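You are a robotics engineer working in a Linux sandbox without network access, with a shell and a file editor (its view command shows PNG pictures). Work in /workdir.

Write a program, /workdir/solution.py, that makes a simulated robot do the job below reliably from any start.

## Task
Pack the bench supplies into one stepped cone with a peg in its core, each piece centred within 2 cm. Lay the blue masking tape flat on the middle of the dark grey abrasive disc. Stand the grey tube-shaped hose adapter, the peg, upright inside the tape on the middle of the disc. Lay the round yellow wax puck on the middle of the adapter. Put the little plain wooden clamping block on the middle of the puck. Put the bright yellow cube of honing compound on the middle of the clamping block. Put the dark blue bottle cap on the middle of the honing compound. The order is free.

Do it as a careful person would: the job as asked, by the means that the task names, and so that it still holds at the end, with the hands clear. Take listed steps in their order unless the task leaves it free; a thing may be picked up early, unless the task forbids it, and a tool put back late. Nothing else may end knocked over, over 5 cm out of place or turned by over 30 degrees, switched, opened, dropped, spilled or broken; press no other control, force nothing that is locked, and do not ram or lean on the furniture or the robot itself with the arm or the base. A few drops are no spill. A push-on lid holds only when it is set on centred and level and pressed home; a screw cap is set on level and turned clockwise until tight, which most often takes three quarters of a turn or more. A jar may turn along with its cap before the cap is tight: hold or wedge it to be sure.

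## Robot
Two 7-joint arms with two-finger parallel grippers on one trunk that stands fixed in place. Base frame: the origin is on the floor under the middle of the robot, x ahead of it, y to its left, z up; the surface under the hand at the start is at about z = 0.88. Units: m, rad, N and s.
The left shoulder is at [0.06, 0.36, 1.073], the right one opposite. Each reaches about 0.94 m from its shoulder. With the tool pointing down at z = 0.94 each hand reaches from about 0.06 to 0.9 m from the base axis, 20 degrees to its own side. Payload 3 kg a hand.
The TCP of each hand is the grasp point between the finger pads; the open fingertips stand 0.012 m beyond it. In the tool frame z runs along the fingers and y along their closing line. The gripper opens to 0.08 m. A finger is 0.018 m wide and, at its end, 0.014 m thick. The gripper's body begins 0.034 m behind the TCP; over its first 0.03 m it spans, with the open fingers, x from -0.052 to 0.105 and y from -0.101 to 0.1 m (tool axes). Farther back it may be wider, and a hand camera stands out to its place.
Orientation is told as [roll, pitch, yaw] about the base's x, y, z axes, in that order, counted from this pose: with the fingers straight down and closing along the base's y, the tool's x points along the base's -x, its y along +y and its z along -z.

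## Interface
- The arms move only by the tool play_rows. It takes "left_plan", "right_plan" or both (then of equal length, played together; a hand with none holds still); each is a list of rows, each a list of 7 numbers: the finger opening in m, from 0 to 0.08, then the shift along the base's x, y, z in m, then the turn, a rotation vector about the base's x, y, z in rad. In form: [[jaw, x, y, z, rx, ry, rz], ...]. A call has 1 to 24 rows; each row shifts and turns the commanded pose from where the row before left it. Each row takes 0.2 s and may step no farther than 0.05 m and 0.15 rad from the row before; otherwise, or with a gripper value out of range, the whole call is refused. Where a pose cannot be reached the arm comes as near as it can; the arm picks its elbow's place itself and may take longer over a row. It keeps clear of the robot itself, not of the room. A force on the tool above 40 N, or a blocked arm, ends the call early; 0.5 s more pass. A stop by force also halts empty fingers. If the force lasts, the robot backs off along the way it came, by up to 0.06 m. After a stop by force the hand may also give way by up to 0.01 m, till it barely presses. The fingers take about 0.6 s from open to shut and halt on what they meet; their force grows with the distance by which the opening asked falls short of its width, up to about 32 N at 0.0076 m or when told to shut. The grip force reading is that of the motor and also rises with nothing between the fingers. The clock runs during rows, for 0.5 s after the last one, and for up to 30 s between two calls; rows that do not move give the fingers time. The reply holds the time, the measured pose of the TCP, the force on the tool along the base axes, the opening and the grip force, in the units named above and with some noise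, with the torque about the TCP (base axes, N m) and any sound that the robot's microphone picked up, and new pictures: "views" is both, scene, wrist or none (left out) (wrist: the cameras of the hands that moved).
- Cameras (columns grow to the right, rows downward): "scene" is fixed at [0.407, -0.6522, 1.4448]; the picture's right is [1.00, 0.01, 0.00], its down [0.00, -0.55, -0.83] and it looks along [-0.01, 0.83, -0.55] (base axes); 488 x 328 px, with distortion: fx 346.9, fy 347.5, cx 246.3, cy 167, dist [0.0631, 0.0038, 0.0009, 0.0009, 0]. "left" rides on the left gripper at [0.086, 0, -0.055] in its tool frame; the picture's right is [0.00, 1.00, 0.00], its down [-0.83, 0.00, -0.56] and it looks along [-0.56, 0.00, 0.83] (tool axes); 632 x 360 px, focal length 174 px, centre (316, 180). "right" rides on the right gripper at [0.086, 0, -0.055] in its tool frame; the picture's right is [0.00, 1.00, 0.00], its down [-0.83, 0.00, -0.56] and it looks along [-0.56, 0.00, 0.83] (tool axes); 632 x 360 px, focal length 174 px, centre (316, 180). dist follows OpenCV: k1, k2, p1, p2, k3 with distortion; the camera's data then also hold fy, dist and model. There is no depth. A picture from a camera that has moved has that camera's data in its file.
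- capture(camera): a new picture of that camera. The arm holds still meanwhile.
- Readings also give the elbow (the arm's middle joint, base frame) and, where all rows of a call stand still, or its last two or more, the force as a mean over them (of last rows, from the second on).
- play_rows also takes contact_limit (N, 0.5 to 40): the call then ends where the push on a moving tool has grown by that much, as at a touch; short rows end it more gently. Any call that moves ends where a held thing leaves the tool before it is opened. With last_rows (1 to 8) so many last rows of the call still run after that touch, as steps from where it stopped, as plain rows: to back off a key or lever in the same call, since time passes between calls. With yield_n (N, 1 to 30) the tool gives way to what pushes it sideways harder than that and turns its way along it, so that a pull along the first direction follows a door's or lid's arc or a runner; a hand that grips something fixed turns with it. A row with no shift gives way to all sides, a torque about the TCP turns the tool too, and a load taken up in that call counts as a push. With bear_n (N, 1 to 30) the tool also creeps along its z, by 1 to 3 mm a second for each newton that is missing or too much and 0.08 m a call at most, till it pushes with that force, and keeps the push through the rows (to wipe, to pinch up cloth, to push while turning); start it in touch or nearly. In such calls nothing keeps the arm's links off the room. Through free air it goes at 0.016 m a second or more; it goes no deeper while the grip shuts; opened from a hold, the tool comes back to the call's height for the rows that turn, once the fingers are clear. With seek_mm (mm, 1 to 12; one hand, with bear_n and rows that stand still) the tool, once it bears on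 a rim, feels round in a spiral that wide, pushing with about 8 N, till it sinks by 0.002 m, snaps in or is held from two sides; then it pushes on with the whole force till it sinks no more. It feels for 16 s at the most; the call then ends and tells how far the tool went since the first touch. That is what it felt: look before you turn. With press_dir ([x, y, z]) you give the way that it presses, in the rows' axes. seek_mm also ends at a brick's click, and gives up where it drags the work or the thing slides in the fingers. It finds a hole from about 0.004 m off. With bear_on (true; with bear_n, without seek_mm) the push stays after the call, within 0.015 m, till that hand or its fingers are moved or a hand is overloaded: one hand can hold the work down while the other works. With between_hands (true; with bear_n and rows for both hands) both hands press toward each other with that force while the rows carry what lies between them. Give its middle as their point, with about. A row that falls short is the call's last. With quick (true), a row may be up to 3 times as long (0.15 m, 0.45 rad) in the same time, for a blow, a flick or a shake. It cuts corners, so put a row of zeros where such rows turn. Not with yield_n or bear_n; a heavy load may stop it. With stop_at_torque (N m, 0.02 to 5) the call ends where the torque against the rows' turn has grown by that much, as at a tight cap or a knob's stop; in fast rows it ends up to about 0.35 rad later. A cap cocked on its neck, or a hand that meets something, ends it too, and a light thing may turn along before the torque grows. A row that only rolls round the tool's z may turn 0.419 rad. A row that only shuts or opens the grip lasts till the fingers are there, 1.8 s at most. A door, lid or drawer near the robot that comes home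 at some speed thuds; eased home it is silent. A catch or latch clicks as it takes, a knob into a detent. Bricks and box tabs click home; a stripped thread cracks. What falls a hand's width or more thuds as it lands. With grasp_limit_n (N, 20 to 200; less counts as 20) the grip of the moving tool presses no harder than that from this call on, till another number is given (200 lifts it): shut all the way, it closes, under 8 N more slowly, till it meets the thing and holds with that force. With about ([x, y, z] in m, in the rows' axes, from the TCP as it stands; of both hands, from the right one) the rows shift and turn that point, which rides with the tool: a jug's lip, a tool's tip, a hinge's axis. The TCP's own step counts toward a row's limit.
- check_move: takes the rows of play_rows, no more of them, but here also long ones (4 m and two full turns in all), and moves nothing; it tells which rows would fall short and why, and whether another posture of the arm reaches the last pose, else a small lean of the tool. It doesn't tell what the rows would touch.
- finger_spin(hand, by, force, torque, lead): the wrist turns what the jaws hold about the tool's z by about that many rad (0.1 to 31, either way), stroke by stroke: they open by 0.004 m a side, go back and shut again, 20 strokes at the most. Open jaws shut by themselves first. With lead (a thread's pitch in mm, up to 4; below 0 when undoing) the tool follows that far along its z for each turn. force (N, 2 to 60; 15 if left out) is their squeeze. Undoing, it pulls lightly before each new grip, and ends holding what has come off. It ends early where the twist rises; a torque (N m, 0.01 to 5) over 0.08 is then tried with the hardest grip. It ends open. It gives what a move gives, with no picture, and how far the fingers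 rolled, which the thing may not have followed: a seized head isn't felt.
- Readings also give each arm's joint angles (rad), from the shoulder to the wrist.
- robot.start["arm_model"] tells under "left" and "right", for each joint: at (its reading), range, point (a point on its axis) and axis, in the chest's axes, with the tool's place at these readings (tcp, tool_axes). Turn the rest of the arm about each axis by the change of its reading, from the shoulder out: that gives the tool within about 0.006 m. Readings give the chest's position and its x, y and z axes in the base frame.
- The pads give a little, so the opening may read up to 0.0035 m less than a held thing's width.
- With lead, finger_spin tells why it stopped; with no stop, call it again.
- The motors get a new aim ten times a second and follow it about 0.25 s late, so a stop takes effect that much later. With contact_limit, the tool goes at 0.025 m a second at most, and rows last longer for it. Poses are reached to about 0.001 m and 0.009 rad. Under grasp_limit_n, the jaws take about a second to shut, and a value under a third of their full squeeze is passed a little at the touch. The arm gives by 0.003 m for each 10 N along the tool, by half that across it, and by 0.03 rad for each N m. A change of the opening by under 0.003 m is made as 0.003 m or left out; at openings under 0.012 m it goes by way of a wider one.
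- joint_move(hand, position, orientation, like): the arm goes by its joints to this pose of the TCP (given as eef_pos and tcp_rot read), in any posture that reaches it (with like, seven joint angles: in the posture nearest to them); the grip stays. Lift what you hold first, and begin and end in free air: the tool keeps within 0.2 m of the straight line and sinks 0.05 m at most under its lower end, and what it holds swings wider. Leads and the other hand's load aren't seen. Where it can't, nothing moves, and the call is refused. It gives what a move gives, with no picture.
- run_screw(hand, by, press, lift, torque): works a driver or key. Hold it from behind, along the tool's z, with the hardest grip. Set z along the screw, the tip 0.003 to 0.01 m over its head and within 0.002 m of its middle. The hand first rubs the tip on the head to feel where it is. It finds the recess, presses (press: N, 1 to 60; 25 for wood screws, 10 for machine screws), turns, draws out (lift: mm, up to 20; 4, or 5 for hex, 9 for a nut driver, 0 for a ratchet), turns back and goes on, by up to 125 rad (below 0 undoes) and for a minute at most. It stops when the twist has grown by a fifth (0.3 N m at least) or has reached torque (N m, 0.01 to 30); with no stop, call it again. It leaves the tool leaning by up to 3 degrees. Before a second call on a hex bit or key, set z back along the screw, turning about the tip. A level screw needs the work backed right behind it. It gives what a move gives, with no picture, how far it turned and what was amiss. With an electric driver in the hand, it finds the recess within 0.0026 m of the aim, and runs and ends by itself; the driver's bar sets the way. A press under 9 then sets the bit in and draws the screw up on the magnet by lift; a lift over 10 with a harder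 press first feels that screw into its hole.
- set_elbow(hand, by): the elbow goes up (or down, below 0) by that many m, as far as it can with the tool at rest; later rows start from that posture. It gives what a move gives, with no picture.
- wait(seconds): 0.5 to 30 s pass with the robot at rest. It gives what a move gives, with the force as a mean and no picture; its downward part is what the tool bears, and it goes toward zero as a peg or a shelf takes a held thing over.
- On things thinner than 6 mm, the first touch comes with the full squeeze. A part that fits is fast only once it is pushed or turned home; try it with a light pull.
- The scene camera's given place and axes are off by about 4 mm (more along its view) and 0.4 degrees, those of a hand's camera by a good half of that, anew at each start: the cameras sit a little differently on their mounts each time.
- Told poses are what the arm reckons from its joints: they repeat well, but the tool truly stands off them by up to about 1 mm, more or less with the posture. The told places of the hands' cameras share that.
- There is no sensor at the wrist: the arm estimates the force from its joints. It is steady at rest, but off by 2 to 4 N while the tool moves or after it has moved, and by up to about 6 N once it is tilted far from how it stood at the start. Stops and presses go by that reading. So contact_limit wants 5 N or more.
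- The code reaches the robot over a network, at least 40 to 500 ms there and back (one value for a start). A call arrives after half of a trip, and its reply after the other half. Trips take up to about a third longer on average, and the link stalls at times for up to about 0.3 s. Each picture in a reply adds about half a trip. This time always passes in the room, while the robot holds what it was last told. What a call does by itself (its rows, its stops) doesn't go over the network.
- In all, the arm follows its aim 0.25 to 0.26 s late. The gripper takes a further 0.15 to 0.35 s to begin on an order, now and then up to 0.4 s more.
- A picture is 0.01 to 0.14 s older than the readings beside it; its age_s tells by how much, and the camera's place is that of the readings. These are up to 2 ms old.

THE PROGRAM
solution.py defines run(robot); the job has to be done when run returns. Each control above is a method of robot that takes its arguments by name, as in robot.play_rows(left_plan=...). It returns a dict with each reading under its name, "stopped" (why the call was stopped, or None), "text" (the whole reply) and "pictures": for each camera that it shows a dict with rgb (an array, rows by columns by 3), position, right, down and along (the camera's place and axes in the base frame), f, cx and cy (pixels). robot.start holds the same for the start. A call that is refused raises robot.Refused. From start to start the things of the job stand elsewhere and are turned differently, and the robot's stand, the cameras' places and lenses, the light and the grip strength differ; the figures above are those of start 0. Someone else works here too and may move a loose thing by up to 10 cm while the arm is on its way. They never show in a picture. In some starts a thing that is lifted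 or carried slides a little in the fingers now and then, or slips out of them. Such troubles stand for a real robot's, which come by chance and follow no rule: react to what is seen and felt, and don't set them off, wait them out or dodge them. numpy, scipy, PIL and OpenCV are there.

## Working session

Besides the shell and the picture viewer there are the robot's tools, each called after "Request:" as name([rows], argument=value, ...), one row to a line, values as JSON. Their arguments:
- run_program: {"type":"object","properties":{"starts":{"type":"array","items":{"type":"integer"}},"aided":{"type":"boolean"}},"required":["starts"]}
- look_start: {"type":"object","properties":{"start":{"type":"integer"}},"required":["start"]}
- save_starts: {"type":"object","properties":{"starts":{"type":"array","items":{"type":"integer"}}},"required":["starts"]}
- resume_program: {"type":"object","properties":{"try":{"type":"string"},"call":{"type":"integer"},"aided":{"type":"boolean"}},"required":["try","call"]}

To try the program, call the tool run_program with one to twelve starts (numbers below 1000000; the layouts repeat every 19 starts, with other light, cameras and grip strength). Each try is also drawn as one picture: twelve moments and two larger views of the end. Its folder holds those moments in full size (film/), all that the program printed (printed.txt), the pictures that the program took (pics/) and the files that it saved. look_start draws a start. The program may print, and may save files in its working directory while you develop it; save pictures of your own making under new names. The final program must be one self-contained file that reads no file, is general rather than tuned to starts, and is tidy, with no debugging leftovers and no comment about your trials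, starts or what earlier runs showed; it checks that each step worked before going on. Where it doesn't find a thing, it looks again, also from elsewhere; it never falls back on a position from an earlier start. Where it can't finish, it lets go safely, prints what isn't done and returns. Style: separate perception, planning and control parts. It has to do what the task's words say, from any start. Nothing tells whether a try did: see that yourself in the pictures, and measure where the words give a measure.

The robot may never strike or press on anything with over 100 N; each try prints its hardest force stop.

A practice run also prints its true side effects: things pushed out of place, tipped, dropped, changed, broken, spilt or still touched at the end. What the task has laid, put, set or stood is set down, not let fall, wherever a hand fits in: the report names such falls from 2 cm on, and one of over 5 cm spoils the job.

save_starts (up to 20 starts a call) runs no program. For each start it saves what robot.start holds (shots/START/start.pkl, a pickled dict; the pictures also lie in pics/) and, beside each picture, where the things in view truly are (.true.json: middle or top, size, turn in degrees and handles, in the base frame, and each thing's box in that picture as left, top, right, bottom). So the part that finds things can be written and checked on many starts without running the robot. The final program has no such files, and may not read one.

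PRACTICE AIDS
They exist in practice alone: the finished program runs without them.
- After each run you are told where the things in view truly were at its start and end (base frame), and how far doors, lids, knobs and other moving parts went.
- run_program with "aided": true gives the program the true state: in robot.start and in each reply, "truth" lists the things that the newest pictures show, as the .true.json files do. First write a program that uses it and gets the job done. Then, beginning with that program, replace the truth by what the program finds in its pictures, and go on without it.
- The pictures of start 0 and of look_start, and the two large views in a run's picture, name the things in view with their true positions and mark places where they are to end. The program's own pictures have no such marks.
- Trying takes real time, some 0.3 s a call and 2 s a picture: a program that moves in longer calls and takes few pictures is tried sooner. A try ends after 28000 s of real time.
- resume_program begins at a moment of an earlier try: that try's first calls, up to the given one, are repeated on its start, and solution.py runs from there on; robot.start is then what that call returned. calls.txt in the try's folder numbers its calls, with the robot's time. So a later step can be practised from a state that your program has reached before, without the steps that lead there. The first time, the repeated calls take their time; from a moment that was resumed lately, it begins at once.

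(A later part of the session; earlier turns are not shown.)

```bash
cd /workdir && cat src/p4_search.py
```

```text
class Chart:
    """A grid over the bench."""

    CELL = 0.005
    ORIGIN = np.array([0.15, -0.9])
    SHAPE = (181, 361)
    XY = np.moveaxis(np.indices(SHAPE), 0, -1) * CELL + ORIGIN

    @classmethod
    def cells(cls, points):
        """The indices of the cells under points."""
        index = np.rint((points[..., :2] - cls.ORIGIN) / cls.CELL).astype(int)
        return tuple(np.clip(index[..., k], 0, cls.SHAPE[k] - 1) for k in (0, 1))

    @classmethod
    def disk(cls, radius):
        span = np.arange(-math.ceil(radius / cls.CELL), math.ceil(radius / cls.CELL) + 1)
        return np.hypot(span[:, None], span) * cls.CELL <= radius + 1e-6

    @classmethod
    def widened(cls, heights, radius):
        return cv2.dilate(heights, cls.disk(radius).astype(np.uint8))

    @classmethod
    def ring_mean(cls, image, inner, outer):
        span = np.arange(-math.ceil(outer / cls.CELL), math.ceil(outer / cls.CELL) + 1)
        radii = np.hypot(span[:, None], span) * cls.CELL
        kernel = ((radii >= inner) & (radii <= outer)).astype(np.float32)
        return cv2.filter2D(image, -1, kernel / kernel.sum(), borderType=cv2.BORDER_CONSTANT)

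    @classmethod
    def seen_from(cls, view, image, field, z):
        """A picture laid on the grid at a height, and how much each cell counts in it."""
        pixels, depth = view.project(np.dstack([cls.XY, np.full(cls.SHAPE, z)]))
        pixels = np.clip(pixels, -9, 9999)
        counts = sample(field, pixels) * view.contains(pixels) * (depth > 0.03)
        return sample(image, pixels), (counts * ramp(depth, 0.8, 0.4)).astype(np.float32)


def field_without(view, bodies, border):
    """1 where neither the gripper nor one of the bodies stands in the picture."""
    mask = np.ones(view.open_field.shape, np.uint8)
    for solid, pose in bodies:
        pixels, depth = view.project(pose.apply(solid.corners))
        if depth.min() > 0.01:
            cv2.fillConvexPoly(mask, cv2.convexHull(pixels.round().astype(np.int32)), 0)
    return view.open_field * cv2.erode(mask, np.ones((2 * border + 1,) * 2, np.uint8))


def colour_votes(views, fields, colour, z):
    """For each cell at a height: how many pictures show a colour there, and how many see it."""
    votes, voters = 0.0, 0.0
    for view, field in zip(views, fields):
        like, counts = Chart.seen_from(view, view.likeness(colour), field, z)
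        votes, voters = votes + like * counts, voters + counts
    return votes, voters


def chart_bench(views):
    """How far inside the bench's edge each cell lies; below zero outside."""
    votes, voters = colour_votes(views, [view.open_field for view in views], like_bench, BENCH_Z)
    patches = ndimage.label(ndimage.binary_opening(votes > 0.6 * voters + 0.1, Chart.disk(0.01)))[0]
    largest = patches == 1 + np.argmax(np.bincount(patches.ravel(), minlength=2)[1:])
    top = np.zeros(Chart.SHAPE, np.uint8)
    if largest.any():
        cv2.fillConvexPoly(top, cv2.convexHull(cv2.findNonZero(largest.astype(np.uint8))), 1)
    return (ndimage.distance_transform_edt(top) - ndimage.distance_transform_edt(1 - top)) * Chart.CELL


def texture_agreement(views, fields, z):
    """How well the pictures' textures coincide when they are laid on the grid at a height."""
    def blur(image, cells):
        return cv2.GaussianBlur(image, (0, 0), cells)

    total = own = weight = own_weight = 0.0
    for view, field in zip(views, fields):
        light, counts = Chart.seen_from(view, blur(view.colours[2], 0.8), field, z)
        grain = light - blur(light * counts, 1.5) / (blur(counts, 1.5) + 1e-4)
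        grain *= counts / np.sqrt(blur(grain ** 2 * counts, 2) / (blur(counts, 2) + 1e-4) + 1.5e-4)
        total, own = total + grain, own + grain ** 2
        weight, own_weight = weight + counts, own_weight + counts ** 2
    return blur(total ** 2 - own, 2) / (blur(weight ** 2 - own_weight, 2) + 0.5)


def chart_clutter(views, poses, inland):
    """The heights of all things but the pieces; 0 where the bench is bare.

    What hides the bench's wood from every side gives an upper bound, which is
    lowered where the pictures' textures show a surface under it.
    """
    fields = [field_without(view, solids(poses), 2) for view in views]
    bound, surface, agreed = np.zeros((3,) + Chart.SHAPE, np.float32)
    standing = inland > 0.015
    for piece, pose in poses.items():
        standing &= Chart.widened(footprint(piece, pose), 0.01) == 0
    for z in BENCH_Z + np.arange(0.005, 0.16, 0.005):
        votes, voters = colour_votes(views, fields, like_bench, z)
        if z > BENCH_Z + 0.032:
            standing &= Chart.widened(bound, 0.005) > z - 0.012
        solid = standing & (voters > 0.3) & (votes < np.minimum(0.35 * voters, 1.6))
        solid = ndimage.binary_opening(solid, np.ones((2, 2)))
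        bound[solid] = z + 0.003
        agreement = texture_agreement(views, fields, z) * solid
        surface[agreement > np.maximum(agreed, 0.3)] = z + 0.006
        agreed = np.maximum(agreed, agreement)
    nearby = Chart.widened(surface, 0.04)
    lowered = np.minimum(bound, np.maximum(nearby, BENCH_Z + 0.4 * (bound - BENCH_Z)))
    return np.where(nearby > 0, lowered, bound)


def footprint(piece, pose):
    """A chart with the height of a piece's top wherever it covers the bench."""
    heights = np.zeros(Chart.SHAPE, np.float32)
    cells = np.c_[Chart.cells(pose.apply(piece.corners))[::-1]].astype(np.int32)
    return cv2.fillConvexPoly(heights, cv2.convexHull(cells), float(piece.top(pose)))


def likely_places(piece, views, others, inland, level_sets, count):
    """Points at which the pictures agree on a patch of the piece's colour and size.

    The colour has to show at all heights of a set of levels.
    """
    fields = [field_without(view, others, 0) for view in views]
    found = []
    for levels in level_sets:
        shares = [colour_votes(views, fields, piece.colour, z) for z in levels]
        colour = np.min([votes / (voters + 0.3) for votes, voters in shares], axis=0)
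        around = Chart.ring_mean(colour, piece.radius + 0.008, piece.radius + 0.022)
        score = Chart.ring_mean(colour, piece.bore, 0.85 * piece.radius + 0.002) - around
        if piece.bore:
            score -= 0.5 * Chart.ring_mean(colour, 0, 0.6 * piece.bore)
        peaks = (score == Chart.widened(score, 0.02)) & (score > 0.08) & (inland > 0)
        found += [(value, np.r_[xy, np.mean(levels)])
                  for value, xy in zip(score[peaks], Chart.XY[peaks])]
    places = []
    for _, place in sorted(found, key=lambda item: -item[0]):
        if all(np.linalg.norm(place - other) > 0.025 for other in places):
            places.append(place)
    return places[:count]


def nearest_views(views, place, count):
    """The pictures that show a place from closest by."""
    def shows(view):
        return in_sight(place[None], view, [])[0]
    return sorted(filter(shows, views), key=lambda v: np.linalg.norm(v.camera.place - place))[:count]


def ways_to_rest(piece, ups):
    """The turns of a piece with one of the directions up, but for those that look alike."""
    for up in ups:
        if piece.round and abs(up[2]) == 1:
            count = 1
        else:
            count = 12 if piece in (ADAPTER, COMPOUND) else 6
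        for step in range(count):
            yield turn(UP * step * math.pi / 6) @ upright(up)


def rough_fits(piece, guesses, views, others, spread=None):
    """Fits from each guess in two of the pictures, the best first."""
    fits = [fit(piece, guess, views[:2], on_level(piece, guess) if spread is None else spread,
                others, (0.014, 0.007)) for guess in guesses]
    return sorted(fits, key=lambda sighting: -sighting.quality)


def fit_on_bench(piece, place, ups, views, others):
    guesses = [piece.resting(axes, place, BENCH_Z) for axes in ways_to_rest(piece, ups)]
    return best_of(fit(piece, rough.pose, views, on_level(piece, rough.pose), others)
                   for rough in rough_fits(piece, guesses, views, others)[:4])


def find_standing(piece, views, others, inland):
    """The best sighting of a piece that stands on the bench the right way up."""
    levels = BENCH_Z + piece.height * np.array([0.9] if piece.bore else [0.2, 0.8])
    return best_of(fit_on_bench(piece, place, piece.ups[:1], nearest_views(views, place, 5), others)
                   for place in likely_places(piece, views, others, inland, [levels], 6))


def find_fallen(piece, views, others, inland):
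    """The best sighting of a piece however it lies, on the bench or on other things."""
    ups = piece.ups[:1] + piece.spare_ups + piece.lying_ups
    level_sets = [[z] for z in BENCH_Z + np.arange(0.01, 0.2, 0.012)]
    loose = freedom(0.015, 0.015, 0.4, 0.3)
    flat, propped = [find_standing(piece, views, others, inland)], []
    for place in likely_places(piece, views, others, inland, level_sets, 6):
        near = nearest_views(views, place, 5)
        if place[2] < BENCH_Z + 0.06:
            flat.append(fit_on_bench(piece, place, ups, near, others))
        if len(near) > 1 and best_of(flat).quality < 0.93:
            guesses = [Pose(axes, place) for axes in ways_to_rest(piece, ups)]
            for rough in rough_fits(piece, guesses, near, others, loose)[:3]:
                propped.append(fit(piece, fit(piece, rough.pose, near, loose, others).pose,
                                   near, loose, others))
    flat = best_of(flat)
    propped = best_of(s for s in propped if piece.foot(s.pose) > BENCH_Z - 0.004)
    return propped if propped.quality > flat.quality + 0.06 else flat


class Scene:
    """What is known of the bench and of where the pieces are."""

    SURE = 0.6

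    def __init__(self):
        self.poses = {}
        self.inland = np.full(Chart.SHAPE, 1.0)
        self.clutter = np.zeros(Chart.SHAPE, np.float32)

    def chart(self, views, mounts):
        """Finds the pieces, sets the cameras right by them and charts the other things."""
        self.inland = chart_bench(views)
        sightings = {piece: find_standing(piece, views, [], self.inland) for piece in PIECES}
        self.poses = calibrate(mounts, views, {piece: sighting.pose for piece, sighting
                                               in sightings.items() if sighting.quality > 0.4})
        self.inland = chart_bench(views)
        self.update(views)
        self.clutter = chart_clutter(views, self.poses, self.inland)

    def confirm(self, piece, views, held=()):
        """Refines a piece's pose. Tells whether it is there; None if that cannot be seen."""
        pose, others = self.poses[piece], solids(self.poses, piece) + list(held)
        views = [view for view in views if np.linalg.norm(view.camera.place - pose.place) < 0.45]
        views = sorted(views, key=lambda view: -outline(piece, pose, view, others)[2])[:5]
        if not views or outline(piece, pose, views[0], others)[2] < 0.3:
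            return None
        sighting = fit(piece, pose, views, on_level(piece, pose), others)
        if sighting.quality >= self.SURE:
            self.poses[piece] = sighting.pose
        return bool(sighting.quality >= self.SURE)

    def drop_missing(self, views, pieces, held=()):
        """Forgets the poses of those pieces that the pictures show to be gone."""
        for piece in pieces:
            if piece in self.poses and self.confirm(piece, views, held) is False:
                del self.poses[piece]

    def update(self, views):
        """Checks the known pieces in pictures from several sides and seeks the others."""
        self.drop_missing(views, PIECES)
        for piece in PIECES:
            if piece not in self.poses:
                sighting = find_fallen(piece, views, solids(self.poses), self.inland)
                if sighting.quality >= self.SURE:
                    self.poses[piece] = sighting.pose

    def piece_heights(self, leave_out=None):
        heights = np.zeros(Chart.SHAPE, np.float32)
        for piece, pose in self.poses.items():
            if piece is not leave_out:
                heights = np.maximum(heights, footprint(piece, pose))
        return heights


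class Load:
    """A piece in the fingers. Its slides are measured against a picture taken at the grip."""

    def __init__(self, piece, pose, view):
        self.piece = piece
        self.in_tool = view.tool.inverse() @ pose
        self.seen = view.tool.inverse() @ fit(piece, pose, [view], in_fingers(view.tool)).pose

    def watch(self, view):
        """Takes note of a slide; tells whether there was one."""
        guesses = [(view.tool @ self.seen).shifted(-UP * sink) for sink in (0.0, 0.008, 0.016)]
        sighting = best_of(fit(self.piece, guess, [view], in_fingers(view.tool)) for guess in guesses)
        if sighting.quality < 0.5 or sighting.pose.is_near(guesses[0], 0.0025, 0.09):
            return False
        seen = view.tool.inverse() @ sighting.pose
        self.in_tool = seen @ self.seen.inverse() @ self.in_tool
        self.seen = seen
        return True
```

```bash
cd /workdir && cat src/p5_plan.py
```

```text
# =============================================================================
# Planning
# =============================================================================

def bearing(hand, place):
    return math.atan2(place[1] - SHOULDERS[hand][1], place[0] - SHOULDERS[hand][0])


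def twist(hand, tool):
    """The tool's yaw against the arm's direction, counted the way the wrist can turn."""
    x = upright(-tool.axes[:, 2]) @ tool.axes[:, 0]
    return (math.atan2(-x[1], -x[0]) - bearing(hand, tool.place) + 2.35) % (2 * math.pi) - 2.35


def wrist_place(hand, tool):
    along = tool.axes[:, 2]
    flange = tool.place - 0.207 * along
    out = flange - SHOULDERS[hand]
    return flange - 0.088 * unit(out - (out @ along) * along)


def strain(hand, tool):
    """How awkward a pose is for an arm; infinite where it is out of reach."""
    span = np.linalg.norm(wrist_place(hand, tool) - SHOULDERS[hand])
    turned, lean = twist(hand, tool), angle_between(tool.axes[:, 2], -UP)
    if not (0.215 < span < 0.712 and -1.9 < turned < 3.4 and lean < 1.1):
        return math.inf
    return (2 * abs(span - 0.45) + 2 * ramp(span, 0.25, 0.215) + 2 * ramp(span, 0.68, 0.712)
            + 0.3 * abs(turned) + ramp(turned, -1.5, -1.9) + ramp(turned, 2.0, 3.4) + 3 * lean)


def body_points(hand, tool):
    """Points on the hand's body and under the wrist and forearm, in the base frame."""
    wrist = wrist_place(hand, tool)
    back = unit((SHOULDERS[hand] - wrist) * (1, 1, 0))
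    forearm = patch((-0.04, 0.16), (-0.08, 0.08), -0.065, 0.04) @ [back, np.cross(UP, back), UP]
    return np.vstack([tool.apply(BODY_POINTS), wrist + forearm])


class Relief:
    """Tells how far points keep from the things of a height chart."""

    MARGINS = np.array([0.0, 0.005, 0.01, 0.015, 0.02, 0.03])

    def __init__(self, heights):
        self.layers = np.dstack([Chart.widened(heights, margin) for margin in self.MARGINS])
        self.sideways = np.r_[-1.0, self.MARGINS[:-1]]

    def gap(self, points):
        return np.maximum(points[:, 2:] - self.layers[Chart.cells(points)], self.sideways).min()


class Surroundings:
    """All that is in the way while one piece is handled."""

    def __init__(self, scene, piece=None):
        pieces = scene.piece_heights(leave_out=piece)
        self.inland, self.heights = scene.inland, np.maximum(pieces, scene.clutter)
        self.pieces, self.clutter = Relief(pieces), Relief(scene.clutter)
        self.hazard = np.maximum(ramp(scene.inland, 0.1, 0.02),
                                 Chart.widened(scene.clutter, 0.03) > 0)

    def tightness(self, hand, tool, opening):
        """A cost for how near the hand comes to things; infinite where it would hit them."""
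        fingers, body = tool.apply(finger_points(opening)), body_points(hand, tool)
        finger_gap, body_gap = self.pieces.gap(fingers), self.pieces.gap(body)
        finger_room, body_room = self.clutter.gap(fingers), self.clutter.gap(body)
        over_bench = body[:, 2].min() - BENCH_Z
        if min(finger_gap, body_gap - 0.004, over_bench - 0.004, body_room + 0.012,
               finger_room + 0.012) < 0:
            return math.inf
        return (3 * ramp(min(finger_gap, finger_room), 0.015, 0.0) + 2 * (finger_gap < 0.001)
                + 5 * ramp(body_gap, 0.02, 0.004) + ramp(over_bench, 0.015, 0.004)
                + 2 * ramp(body_room, 0.015, 0.0) + 8 * ramp(body_room, 0.0, -0.012)
                + 12 * ramp(finger_room, 0.001, -0.012))

    def free_spots(self, piece, near, stack):
        """Some bare places of the bench, well away from the stack and the edge."""
        room = ndimage.distance_transform_edt(self.heights == 0) * Chart.CELL
        free = ((room > piece.radius + 0.035) & (self.inland > piece.radius + 0.04)
                & (np.linalg.norm(Chart.XY - stack[:2], axis=2) > 0.19) & (Chart.XY[..., 0] < 0.75))
        spots = []
        for xy in sorted(Chart.XY[free], key=lambda xy: apart(xy, near)):
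            if len(spots) < 5 and all(apart(xy, spot) > 0.1 for spot in spots):
                spots.append(np.r_[xy, BENCH_Z])
        return spots


@dataclass
class Move:
    """One way to take a piece and to set it down."""
    piece: Piece
    hand: str
    width: float
    in_tool: Pose       # the piece in the tool's frame
    goal: Pose          # the piece where it is set down
    cost: float

    @property
    def opening(self):
        return min(self.width + 0.018, FULL_OPENING)

    def tool_at(self, pose):
        return pose @ self.in_tool.inverse()

    def drawn_back(self, tool):
        """The tool's pose with the fingertips clear of the piece."""
        behind = -self.in_tool.apply(self.piece.corners)[:, 2].min()
        return tool.shifted(-tool.axes[:, 2] * (behind + FINGER_TIP + 0.018))


def pinch_lines(piece, pose):
    """The pinches whose closing line lies about level, each with its middle and that line."""
    frames = [pose]
    if piece.round:
        axis = pose.axes[:, 2]
        level = unit(np.cross(axis, UP)) if abs(axis[2]) < 0.999 else pose.axes[:, 1]
        axes = np.c_[np.cross(level, axis), level, axis]
        frames = [Pose(axes @ turn(UP * step * math.pi / 12), pose.place) for step in range(24)]
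    for frame in frames:
        for pinch in piece.pinches:
            line = frame.axes @ pinch.line
            if abs(line[2]) < 0.6:
                for sign in (1,) if piece.round else (1, -1):
                    yield pinch, frame.apply(np.array(pinch.middle)), sign * line


def grips(piece, pose, rightings):
    """Tool poses that hold a piece, with fingertips that stay over its foot at both ends."""
    for pinch, middle, line in pinch_lines(piece, pose):
        down = unit(line * line[2] - UP)
        for lean in np.radians([0, -15, 15, -30, 30, -42, 42]):
            along = turn(line * lean) @ down
            axes = np.c_[np.cross(line, along), line, along]
            corners = pose.apply(piece.corners) - middle
            tips = finger_points(pinch.width) @ axes.T
            for righting, cost in rightings:
                ups = (UP, righting[2])
                if max(along @ up for up in ups) > -0.45:
                    continue
                back = max(0.0, 0.004 - PALM_DEPTH - (corners @ along).min(),
                           *(((corners @ up).min() + 0.0015 - (tips @ up).min()) / -(along @ up)
                             for up in ups))
                for lift in (back, back + 0.008):
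                    if lift < 0.0145:
                        yield (Pose(axes, middle - lift * along), pinch.width, righting,
                               pinch.cost + cost + 550 * (lift - back) + 60 * back + 3 * abs(line[2]))


def plan_moves(piece, pose, spots, surroundings, as_it_lies=False):
    """The ways to bring a piece to one of the spots, the best first."""
    rightings = [(upright(pose.axes @ up), 0.0) for up in piece.ups]
    rightings += [(upright(pose.axes @ up), 20.0) for up in piece.spare_ups]
    if as_it_lies:
        rightings += [(upright(pose.axes @ up), 10.0) for up in piece.lying_ups]
    picks = []
    for tool, width, righting, cost in grips(piece, pose, rightings):
        for hand in HANDS:
            move = Move(piece, hand, width, tool.inverse() @ pose, pose, cost + strain(hand, tool))
            if move.cost < math.inf and strain(hand, move.drawn_back(tool)) < math.inf:
                move.cost += surroundings.tightness(hand, tool, move.opening)
                lean = angle_between(righting @ tool.axes[:, 2], -UP)
                picks.append((move.cost + 3 * lean, move, righting))
    moves = []
    for cost, move, righting in sorted(picks, key=lambda pick: pick[0]):
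        if cost == math.inf or len(moves) > 150 * len(spots):
            break
        passing = surroundings.tightness(move.hand, move.drawn_back(move.tool_at(pose)), move.opening)
        for spot in spots:
            for yaw in np.arange(-5, 7) * math.pi / 6:
                goal = piece.resting(turn(UP * yaw) @ righting @ pose.axes, spot, spot[2])
                tool = move.tool_at(goal)
                cost = (move.cost + passing + strain(move.hand, tool) + 0.2 * abs(yaw)
                        + 3 * apart(spot, pose.place))
                if cost < math.inf:
                    cost += surroundings.tightness(move.hand, tool, move.opening)
                if cost < math.inf:
                    moves.append(replace(move, goal=goal, cost=cost))
    return sorted(moves, key=lambda move: move.cost)


def leading_on(moves, stack, surroundings):
    """Those moves to a free spot after which the piece can be taken to the stack."""
    verdicts = []
    for move in moves:
        known = [works for goal, works in verdicts if goal.is_near(move.goal, 0.01, 0.1)]
        if not known and len(verdicts) < 30:
            level = float(surroundings.heights[Chart.cells(stack)])
            onward = plan_moves(move.piece, move.goal, [np.r_[stack[:2], level]], surroundings)
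            known = [bool(onward)]
            verdicts.append((move.goal, known[0]))
        if known and known[0]:
            yield move


def times_met(hand, grip, earlier):
    """How many of some earlier hands' grips are much the same as this one."""
    return sum(hand == other and grip.is_near(tool, 0.006, 0.2) for other, tool in earlier)


def sweep(hand, start, end, via, spacing):
    """Tool poses from one pose to another by way of a point, turning as the wrist can."""
    yaws = [bearing(hand, tool.place) + twist(hand, tool) for tool in (start, end)]
    leans = [turn_between(tool_axes(yaw), tool.axes) for yaw, tool in zip(yaws, (start, end))]
    corners = np.array([start.place, via, end.place])
    marks = np.cumsum([0.0, apart(start.place, via) + 1e-6, apart(via, end.place) + 1e-6])
    angle = abs(yaws[1] - yaws[0]) + np.linalg.norm(leans[1] - leans[0])
    count = math.ceil(max(marks[-1] / spacing, angle / 0.13))
    return [Pose(turn(leans[0] + share * (leans[1] - leans[0]))
                 @ tool_axes(yaws[0] + share * (yaws[1] - yaws[0])),
                 np.array([np.interp(share * marks[-1], marks, corners[:, k]) for k in range(3)]))
            for share in np.linspace(0, 1, count + 1)]


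def detours(start, end):
    """Points between two places that a path may go by, the straight way first."""
    aside = np.cross(UP, unit((end - start) * (1, 1, 0)))
    yield (start + end) / 2
    if apart(start, end) > 0.06:
        for offset in (0.04, -0.04, 0.08, -0.08, 0.13, -0.13, 0.2, -0.2):
            for share in (0.5, 0.25, 0.75):
                yield start + share * (end - start) + offset * aside


def lifted_path(hand, tools, points, ceiling, keep_low):
    """The tool poses at heights where the hand and the points in its frame clear a chart."""
    heights = []
    for tool in tools:
        cloud = np.vstack([body_points(hand, tool), tool.apply(points)])
        lift = (ceiling[Chart.cells(cloud)] - cloud[:, 2]).max()
        heights.append(tool.place[2] + (lift if keep_low else max(lift, 0.0)))
    heights = ndimage.grey_closing(ndimage.maximum_filter1d(heights, 3), 7, mode="nearest")
    path = [tool.shifted(UP * (z - tool.place[2])) for tool, z in zip(tools, heights)]
    return path if all(strain(hand, tool) < math.inf for tool in path[1:]) else None


def plan_travel(hand, start, end, opening, surroundings):
    """A path of the empty hand, well above all things, that ends over or at a pose."""
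    floor = BENCH_Z + (0.11 if apart(start.place, end.place) > 0.03 else 0.02)
    ceiling = np.maximum(Chart.widened(surroundings.heights, 0.02) + 0.03, floor)
    for via in detours(start.place, end.place):
        tools = sweep(hand, start, end, via, 0.035)
        if path := lifted_path(hand, tools, finger_points(opening), ceiling, False):
            return path
    return None


def plan_carry(move, start, end, surroundings):
    """A path of the loaded hand that ends over a pose.

    It keeps low and over bare bench, where a piece that slips does least harm.
    """
    piece, hand = move.piece, move.hand
    spokes = np.vstack([piece.corners * (share, share, 1) for share in (1.0, 0.6, 0.2)])
    points = np.vstack([finger_points(move.width), move.in_tool.apply(spokes)])
    ceiling = np.maximum(Chart.widened(surroundings.heights, 0.015) + 0.02, BENCH_Z + 0.012)
    best, least = None, math.inf
    for via in detours(start.place, end.place):
        if path := lifted_path(hand, sweep(hand, start, end, via, 0.02), points, ceiling, True):
            poses = [tool @ move.in_tool for tool in path]
            cost = sum(apart(a.place, b.place) * (1 + 25 * (piece.foot(b) - BENCH_Z))
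                       * (1 + 2 * surroundings.hazard[Chart.cells(b.place)])
                       for a, b in zip(poses, poses[1:]))
            if cost < least:
                best, least = path, cost
    return best


def first_leg(path):
    """The part of a carrying path up to its climb, after which the load is looked at."""
    heights = np.array([tool.place[2] for tool in path])
    climb = np.flatnonzero(heights < heights.min() + 0.01)[-1]
    return path[:min(climb, 12) + 1] if 2 < climb and (climb < len(path) - 1 or climb > 14) else path


def survey_poses(hand):
    side = math.copysign(1, SHOULDERS[hand][1])
    return [Pose(tool_axes(side * yaw, pitch), np.array([x, side * y, z]))
            for x, y, z, yaw, pitch in (
                (0.42, 0.47, 1.17, 0.0, 0.25), (0.64, 0.45, 1.14, 0.0, 0.45),
                (0.72, 0.28, 1.12, -1.5, 0.0), (0.50, 0.25, 1.12, -1.5, 0.0),
                (0.42, 0.10, 1.17, 0.0, 0.25), (0.62, 0.10, 1.14, 0.0, 0.45),
                (0.72, 0.15, 1.12, 1.3, 0.0), (0.50, 0.20, 1.12, 1.3, 0.0))]


def poses_around(hand, place, height):
    """Those poses within reach from which the hand's camera sees a place from all sides."""
    poses = []
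    for turned in (-1.5, 0.0, 1.5, 3.0):
        axes = tool_axes(bearing(hand, place) + turned)
        poses.append(Pose(axes, np.r_[place[:2], height] + 0.04 * axes[:, 0]))
    return [tool for tool in poses if strain(hand, tool) < math.inf]


def rest_pose(hand):
    return Pose(tool_axes(), np.array([0.3, math.copysign(0.62, SHOULDERS[hand][1]), 1.22]))


def stack_spot(piece, poses):
    """Where a piece's underside belongs: on the last piece's middle, drawn toward the disc's."""
    support, last = SUPPORT[piece], poses[PIECES[PIECES.index(piece) - 1]].place[:2]
    pull = np.clip((poses[DISC].place[:2] - last) / 2, -0.0015, 0.0015)
    return np.r_[last + pull, support.top(poses[support])]


def sits_right(piece, poses, tolerance):
    """Whether a piece stands level on the middle of its support."""
    support = SUPPORT[piece]
    if not all(needed in poses for needed in (piece, support, DISC)):
        return False
    pose = poses[piece]
    return (apart(pose.place, poses[support].place) <= tolerance
            and apart(pose.place, poses[DISC].place) <= 0.017
            and abs(piece.foot(pose) - support.top(poses[support])) < 0.005
            and piece.tilt(pose) < 0.1)


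def in_the_way(piece, poses):
    """The topmost piece that has to go before this one can be stacked, or None."""
    at_goal = piece.resting(np.eye(3), stack_spot(piece, poses), stack_spot(piece, poses)[2])
    later = [other for other in PIECES[PIECES.index(piece) + 1:] if other in poses]
    blocking = []
    for other in later:
        covers = footprint(other, poses[other])
        lying_on = (covers[footprint(piece, poses[piece]) > 0] > 0).sum() > 4 and (
            poses[other].place[2] > poses[piece].place[2] + 0.006)
        if lying_on or (covers[footprint(piece, at_goal) > 0] > piece.foot(at_goal)).any():
            blocking.append(other)
    return max(blocking, key=lambda other: other.top(poses[other]), default=None)
```

```bash
cd /workdir && cat src/p6_control.py; cat dev/wrap.py dev/make.sh
```

```text
# =============================================================================
# Control
# =============================================================================

class Setback(Exception):
    """A step did not work; the job goes on from what is seen next."""


class Arm:
    """One arm with its gripper and its camera."""

    def __init__(self, robot, hand):
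        self.robot, self.hand = robot, hand
        self.mount = Mount()
        self.jaw = FULL_OPENING
        self._read(robot.start)
        self.aim = self.tool

    def _read(self, reply):
        roll, pitch, yaw = reply[f"{self.hand}_tcp_rot"]
        self.tool = Pose(tool_axes(yaw, pitch, roll), np.array(reply[f"{self.hand}_eef_pos"]))
        self.opening = reply[f"{self.hand}_opening"]

    def _rows(self, path, stride, swing):
        rows = []
        for start, end in zip([self.aim] + path, path):
            shift, spin = end.place - start.place, turn_between(start.axes, end.axes)
            count = math.ceil(max(np.linalg.norm(shift) / stride, np.linalg.norm(spin) / swing, 1))
            rows += [[self.jaw] + (np.r_[shift, spin] / count).tolist()] * count
        return rows

    def _play(self, rows, **options):
        try:
            reply = self.robot.play_rows(**{f"{self.hand}_plan": rows}, **options)
        except self.robot.Refused as refusal:
            raise Setback(f"a move was refused: {refusal}") from refusal
        self._read(reply)
        for row in rows:
            self.aim = Pose(turn(row[4:]) @ self.aim.axes, self.aim.place + row[1:4])
        fell_short = any("out of reach" in key for key in reply)
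        if reply["stopped"] or fell_short or not self.tool.is_near(self.aim, 0.004, 0.04):
            self.aim = self.tool
            return False
        return True

    def follow(self, path, stride=0.04, **options):
        """Moves along tool poses; tells whether it got to the last."""
        rows = self._rows(path, stride, 0.14)
        return all(self._play(rows[k:k + 24], **options) for k in range(0, len(rows), 24))

    def can_follow(self, path):
        keys = path[::-math.ceil(len(path) / 24)][::-1]
        try:
            reply = self.robot.check_move(**{f"{self.hand}_plan": self._rows(keys, 4.0, 4.0)})
        except self.robot.Refused:
            return False
        return "would fall short" not in reply["text"]

    def set_jaw(self, opening):
        self.jaw = float(opening)
        self._play([[self.jaw] + [0.0] * 6])

    @property
    def is_holding(self):
        return self.jaw == 0 and self.opening > 0.006

    def look(self):
        picture = self.robot.capture(camera=self.hand)["pictures"][self.hand]
        return View(picture, self.mount, self.tool, self.opening)


class Job:
    """Builds the stack from the bottom up, always going by what the cameras last showed."""

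    ROUNDS = 45
    SEARCHES = 3
    FINE = 0.005        # how far off its middle a piece is left at first
    FAIR = 0.015        # how far off it is left after several tries, or under other pieces

    def __init__(self, robot):
        self.arms = {hand: Arm(robot, hand) for hand in HANDS}
        self.scene = Scene()
        self.laid = set()               # pieces that were set down on the stack and checked there
        self.tries = Counter()
        self.failed_grips = []
        self.searches = 0

    # The job as a whole

    def build(self):
        self.scene.chart(self.survey(), [arm.mount for arm in self.arms.values()])
        for _ in range(self.ROUNDS):
            try:
                if not self.undone():
                    self.review(self.scene.poses[DISC].place)
                    if not self.undone():
                        return
                if not self.advance(self.undone()[0]):
                    return
            except Setback as setback:
                print(f"Setback: {setback}.")

    def undone(self):
        """The pieces from the lowest one on that isn't in its place."""
        poses = self.scene.poses
        self.laid = {piece for piece in self.laid if sits_right(piece, poses, self.FAIR)}
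        for level, piece in enumerate(PIECES):
            if piece not in (poses if piece is DISC else self.laid):
                return PIECES[level:]
        return ()

    def advance(self, piece):
        """Does the next thing toward stacking a piece; tells whether there was any."""
        poses = self.scene.poses
        if piece not in poses:
            return self.search(piece)
        if other := in_the_way(piece, poses):
            return self.put_aside(other)
        surroundings = Surroundings(self.scene, piece)
        moves = plan_moves(piece, poses[piece], [stack_spot(piece, poses)], surroundings)
        if move := self.first_workable(moves, surroundings):
            self.transfer(move, onto_stack=True)
            return True
        return self.put_aside(piece) or self.dig_out(piece)

    def put_aside(self, piece):
        """Moves a piece to a free spot from which it can be stacked later."""
        poses, surroundings = self.scene.poses, Surroundings(self.scene, piece)
        spots = surroundings.free_spots(piece, poses[piece].place, poses[DISC].place)
        moves = plan_moves(piece, poses[piece], spots, surroundings, as_it_lies=True)
        move = self.first_workable(leading_on(moves, poses[DISC].place, surroundings), surroundings)
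        if move:
            self.transfer(move, onto_stack=False)
        return move is not None

    def dig_out(self, piece):
        """Takes pieces off the stack till one that lies against it can be put aside."""
        poses = self.scene.poses
        if apart(poses[piece].place, poses[DISC].place) < 0.16:
            for above in reversed(PIECES[1:PIECES.index(piece)]):
                if not self.put_aside(above):
                    break
                if self.put_aside(piece):
                    return True
        return False

    def finish(self):
        """Lets go of anything held, clears the hands and tells what is left undone."""
        for arm in self.arms.values():
            try:
                if arm.is_holding:
                    arm.follow([arm.aim.shifted(-UP * 0.25)], stride=0.005, contact_limit=6)
                    arm.set_jaw(min(arm.opening + 0.02, FULL_OPENING))
                self.rest(arm)
            except Setback as setback:
                print(f"The {arm.hand} hand did not get back: {setback}.")
        if undone := self.undone():
            print("Not done: " + ", ".join(piece.name for piece in undone) + ".")
        else:
            print("The stack is complete.")

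    # Looking

    def survey(self):
        views = []
        for arm in self.arms.values():
            self.rest(self.other(arm))
            views += self.look_from(arm, survey_poses(arm.hand))
        return views

    def look_from(self, arm, tools):
        views = []
        for tool in tools:
            try:
                self.travel(arm, tool)
            except Setback as setback:
                print(f"Looking from where the hand is: {setback}.")
            views.append(arm.look())
        return views

    def review(self, place):
        """Looks at a place from all sides and brings the pieces' poses up to date."""
        height = max(1.11, float(self.scene.piece_heights().max()) + 0.07)
        arm = max(self.arms.values(), key=lambda arm: (
            len(poses_around(arm.hand, place, height)), -apart(arm.tool.place, place)))
        self.rest(self.other(arm))
        self.scene.update(self.look_from(arm, poses_around(arm.hand, place, height)))

    def search(self, piece):
        """Looks for a piece over the whole bench; tells whether a search was left."""
        if self.searches >= self.SEARCHES:
            return False
        print(f"Searching for the {piece.name}.")
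        self.scene.update(self.survey())
        self.searches += piece not in self.scene.poses
        return True

    def give_up_step(self, place, reason):
        """Ends a step after a new look at the place where it went wrong."""
        self.review(place)
        raise Setback(reason)

    # Moving the empty hand

    def other(self, arm):
        return next(other for other in self.arms.values() if other is not arm)

    def rest(self, arm):
        if not arm.aim.is_near(rest_pose(arm.hand), 0.02, 0.2):
            self.travel(arm, rest_pose(arm.hand))

    def travel(self, arm, end):
        """Brings the empty hand to a pose, or as near above it as the things there allow."""
        path = plan_travel(arm.hand, arm.aim, end, arm.jaw, Surroundings(self.scene))
        if not (path and arm.follow(path)):
            raise Setback(f"the {arm.hand} hand did not reach its place")

    def withdraw(self, arm, move):
        """Opens the fingers and draws them back, then up."""
        arm.set_jaw(move.opening)
        clear = move.drawn_back(arm.aim)
        arm.follow([clear, clear.shifted(UP * 0.03)], stride=0.012)

    # Moving a piece

    def first_workable(self, moves, surroundings):
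        """The first of the moves that has a path which the arm can follow."""
        refused = []
        for move in moves:
            arm, grip = self.arms[move.hand], move.tool_at(self.scene.poses[move.piece])
            if times_met(move.hand, grip, self.failed_grips) or times_met(move.hand, grip, refused) > 1:
                continue
            ready, end = move.drawn_back(grip), move.tool_at(move.goal)
            there = plan_travel(move.hand, arm.aim, ready, move.opening, Surroundings(self.scene))
            carry = there and plan_carry(move, grip, end, surroundings)
            if carry:
                self.rest(self.other(arm))
                keys = there[::4] + [there[-1], ready, grip] + carry[::4] + [carry[-1], end]
                if arm.can_follow(keys + [move.drawn_back(end)]):
                    return move
            refused.append((move.hand, grip))
            if len(refused) >= 40:
                break
        return None

    def transfer(self, move, onto_stack):
        arm, piece = self.arms[move.hand], move.piece
        print(f"Taking the {piece.name} {'to the stack' if onto_stack else 'aside'}.")
        load = self.take(arm, move)
        try:
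            self.deliver(arm, move, load, onto_stack)
        except Setback as setback:
            place = arm.tool.place
            if arm.is_holding:
                self.abandon(arm, move, load)
            else:
                self.withdraw(arm, move)
            self.give_up_step(place, str(setback))
        self.scene.drop_missing([arm.look()], PIECES)
        if piece not in self.scene.poses:
            self.give_up_step(move.goal.place, f"the {piece.name} is not where it was set down")
        if onto_stack:
            self.tries[piece] += 1
            if sits_right(piece, self.scene.poses, self.FINE if self.tries[piece] < 3 else self.FAIR):
                self.laid.add(piece)

    def take(self, arm, move):
        """Comes down on a piece, looking at it on the way, and grips it."""
        piece, poses = move.piece, self.scene.poses
        planned = poses[piece]
        self.travel(arm, move.drawn_back(move.tool_at(planned)).shifted(UP * 0.07))
        arm.set_jaw(move.opening)
        for approaching in (True, False):
            self.scene.drop_missing([arm.look()], [piece])
            if piece not in poses or not poses[piece].is_near(planned, 0.008, 0.15):
                arm.follow([arm.aim.shifted(UP * 0.07)])
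                self.give_up_step(planned.place, f"the {piece.name} is not where it was")
            grip = move.tool_at(poses[piece])
            ready = move.drawn_back(grip)
            if approaching:
                over = ready.shifted(UP * (arm.aim.place[2] - ready.place[2]))
                reached = arm.follow([over, ready], stride=0.02)
            else:
                reached = arm.follow([ready, grip], stride=0.005, contact_limit=8)
                reached = reached or arm.tool.is_near(grip, 0.002, 0.03)
            if not reached:
                break
        if reached:
            arm.set_jaw(0.0)
        if not reached or abs(arm.opening - move.width) > 0.006:
            self.failed_grips.append((arm.hand, grip))
            self.withdraw(arm, move)
            self.give_up_step(planned.place, f"the fingers did not get round the {piece.name}")
        view = arm.look()
        self.scene.confirm(piece, [view])
        self.laid.discard(piece)
        load = Load(piece, poses.pop(piece), view)
        move.in_tool = load.in_tool
        return load

    def deliver(self, arm, move, load, onto_stack):
        """Carries the load to its goal, sets it down and lets go."""
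        for _ in range(3):
            self.carry(arm, move, load, onto_stack)
            if self.lower(arm, move, load):
                resting = arm.tool @ load.in_tool
                self.scene.poses[move.piece] = move.piece.resting(
                    move.goal.axes, resting.place, move.piece.foot(move.goal))
                self.withdraw(arm, move)
                return
        raise Setback(f"the {move.piece.name} did not touch down where it should")

    def abandon(self, arm, move, load):
        """Sets the load down on the nearest free spot that it can be carried to."""
        surroundings = Surroundings(self.scene)
        stack = self.scene.poses[DISC].place if DISC in self.scene.poses else move.goal.place
        for spot in surroundings.free_spots(move.piece, arm.tool.place, stack):
            move.goal = move.piece.resting(move.goal.axes, spot, BENCH_Z)
            end = move.tool_at(move.goal)
            if strain(arm.hand, end) + surroundings.tightness(arm.hand, end, move.opening) < math.inf:
                try:
                    return self.deliver(arm, move, load, onto_stack=False)
                except Setback:
                    if not arm.is_holding:
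                        return self.withdraw(arm, move)
        arm.follow([arm.aim.shifted(-UP * 0.25)], stride=0.005, contact_limit=6)
        return self.withdraw(arm, move)

    def watch(self, arm, move, load):
        """Checks that the load is still held, and how; gives the picture and whether it slid."""
        if not arm.is_holding:
            raise Setback(f"the {move.piece.name} slipped out of the fingers")
        view = arm.look()
        slid = load.watch(view)
        move.in_tool = load.in_tool
        if slid:
            print(f"The {move.piece.name} has slid in the fingers.")
        return view, slid

    def carry(self, arm, move, load, onto_stack):
        """Brings the load over its goal, leg by leg."""
        piece, poses = move.piece, self.scene.poses
        for _ in range(12):
            path = plan_carry(move, arm.aim, move.tool_at(move.goal), Surroundings(self.scene))
            if not path:
                raise Setback(f"there is no way on with the {piece.name}")
            leg = first_leg(path)
            arrived = arm.follow(leg, stride=0.03) and leg is path
            view, _ = self.watch(arm, move, load)
            if arrived and onto_stack:
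                below = PIECES[:PIECES.index(piece)]
                self.scene.drop_missing([view], below, solids({piece: arm.tool @ load.in_tool}))
                if self.undone()[0] is not piece:
                    raise Setback("the stack is not as it was left")
                spot = stack_spot(piece, poses)
                move.goal = piece.resting(move.goal.axes, spot, spot[2])
            if arrived and apart(arm.tool.place, move.tool_at(move.goal).place) < 0.008:
                return
        raise Setback(f"the {piece.name} did not get to its goal")

    def lower(self, arm, move, load):
        """Lowers the load till it touches; tells whether it then stands on its goal."""
        end = move.tool_at(move.goal)
        over = end.shifted(UP * (arm.aim.place[2] - end.place[2]))
        arm.follow([over, end.shifted(UP * 0.005)], stride=0.005, contact_limit=6)
        for _ in range(2):
            if arm.is_holding:
                touched = not arm.follow([end.shifted(-UP * 0.007)], stride=0.001, contact_limit=5)
                if arm.is_holding and touched and abs(arm.tool.place[2] - end.place[2]) < 0.003:
                    return True
        self.watch(arm, move, load)
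        resting = arm.tool @ load.in_tool
        return (touched and apart(resting.place, move.goal.place) < 0.008
                and abs(move.piece.foot(resting) - move.piece.foot(move.goal)) < 0.005)


def run(robot):
    job = Job(robot)
    try:
        job.build()
    except Setback as setback:
        print(f"Setback: {setback}.")
    finally:
        job.finish()


# ---- development wrapper ----
import pickle as _pickle, traceback as _tb, sys as _sys
_run = run
class _Rec:
    def __init__(s, robot):
        s.r = robot; s.start = robot.start; s.Refused = robot.Refused; s.log = [('start', {}, robot.start, '')]; s.truth = {}
    def __getattr__(s, name):
        def call(**k):
            f = _sys._getframe(1); st = []
            while f and f.f_code.co_name not in ('run', 'build'):
                if f.f_code.co_name not in ('<genexpr>', '_play'): st.append(f.f_code.co_name)
                f = f.f_back
            where = '<'.join(st[:3])
            rep = getattr(s.r, name)(**k); s.log.append((name, k, rep, where))
            if name == 'play_rows':
                h = 'left' if 'left_plan' in k else 'right'
                print(f"   #{len(s.log)-1} t{rep['time']} {where} {h[0]} n{len(k[h+'_plan'])}", rep[h+'_eef_pos'], rep[h+'_tcp_rot'], 'F', rep[h+'_contact_force'], 'o', rep[h+'_opening'], (rep['stopped'] or '')[:70], [x for x in rep if 'reach' in x] or '')
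            elif name == 'check_move': print(f"   #{len(s.log)-1} check", rep['text'][:300].replace('\n', ' | '))
            for t in rep.get('truth') or []:
                n = t['name']
                if n in ("abrasive disc","masking tape","hose adapter","beeswax puck","clamping block","honing compound","lid"):
                    if n not in s.truth or np.linalg.norm(np.subtract(t['centre'], s.truth[n]['centre'])) > .0015: print('      truth', n, t['centre'], t['yaw'], t['tilt'], t['foot_top_z'])
                    s.truth[n] = t
            return rep
        return call
_confirm = Scene.confirm
def _c(self, piece, views, held=()):
    r = _confirm(self, piece, views, held)
    if r is not None:
        print('      confirm', piece.name, r, self.poses[piece].place.round(4), 'q%.2f' % judge(piece, self.poses[piece], views[:5], solids(self.poses, piece) + list(held)).quality)
    return r
Scene.confirm = _c
_ff = find_fallen
def find_fallen(piece, *a):
    r = _ff(piece, *a)
    print('      find_fallen', piece.name, 'q%.2f' % r.quality, r.pose and (r.pose.place.round(4), r.pose.axes[2].round(2)))
    return r
def run(robot):
    rec = _Rec(robot)
    try: _run(rec)
    except Exception: _tb.print_exc(file=_sys.stdout)
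    finally:
        _pickle.dump(rec.log, open('log.pkl', 'wb')); print('\n' * 3000)
#!/bin/bash
cd /workdir; cat src/p[0-9]*.py > solution.py; [ "$1" = dev ] && cat dev/wrap.py >> solution.py; python3 -m py_compile solution.py && wc -l solution.py; rm -rf __pycache__
```

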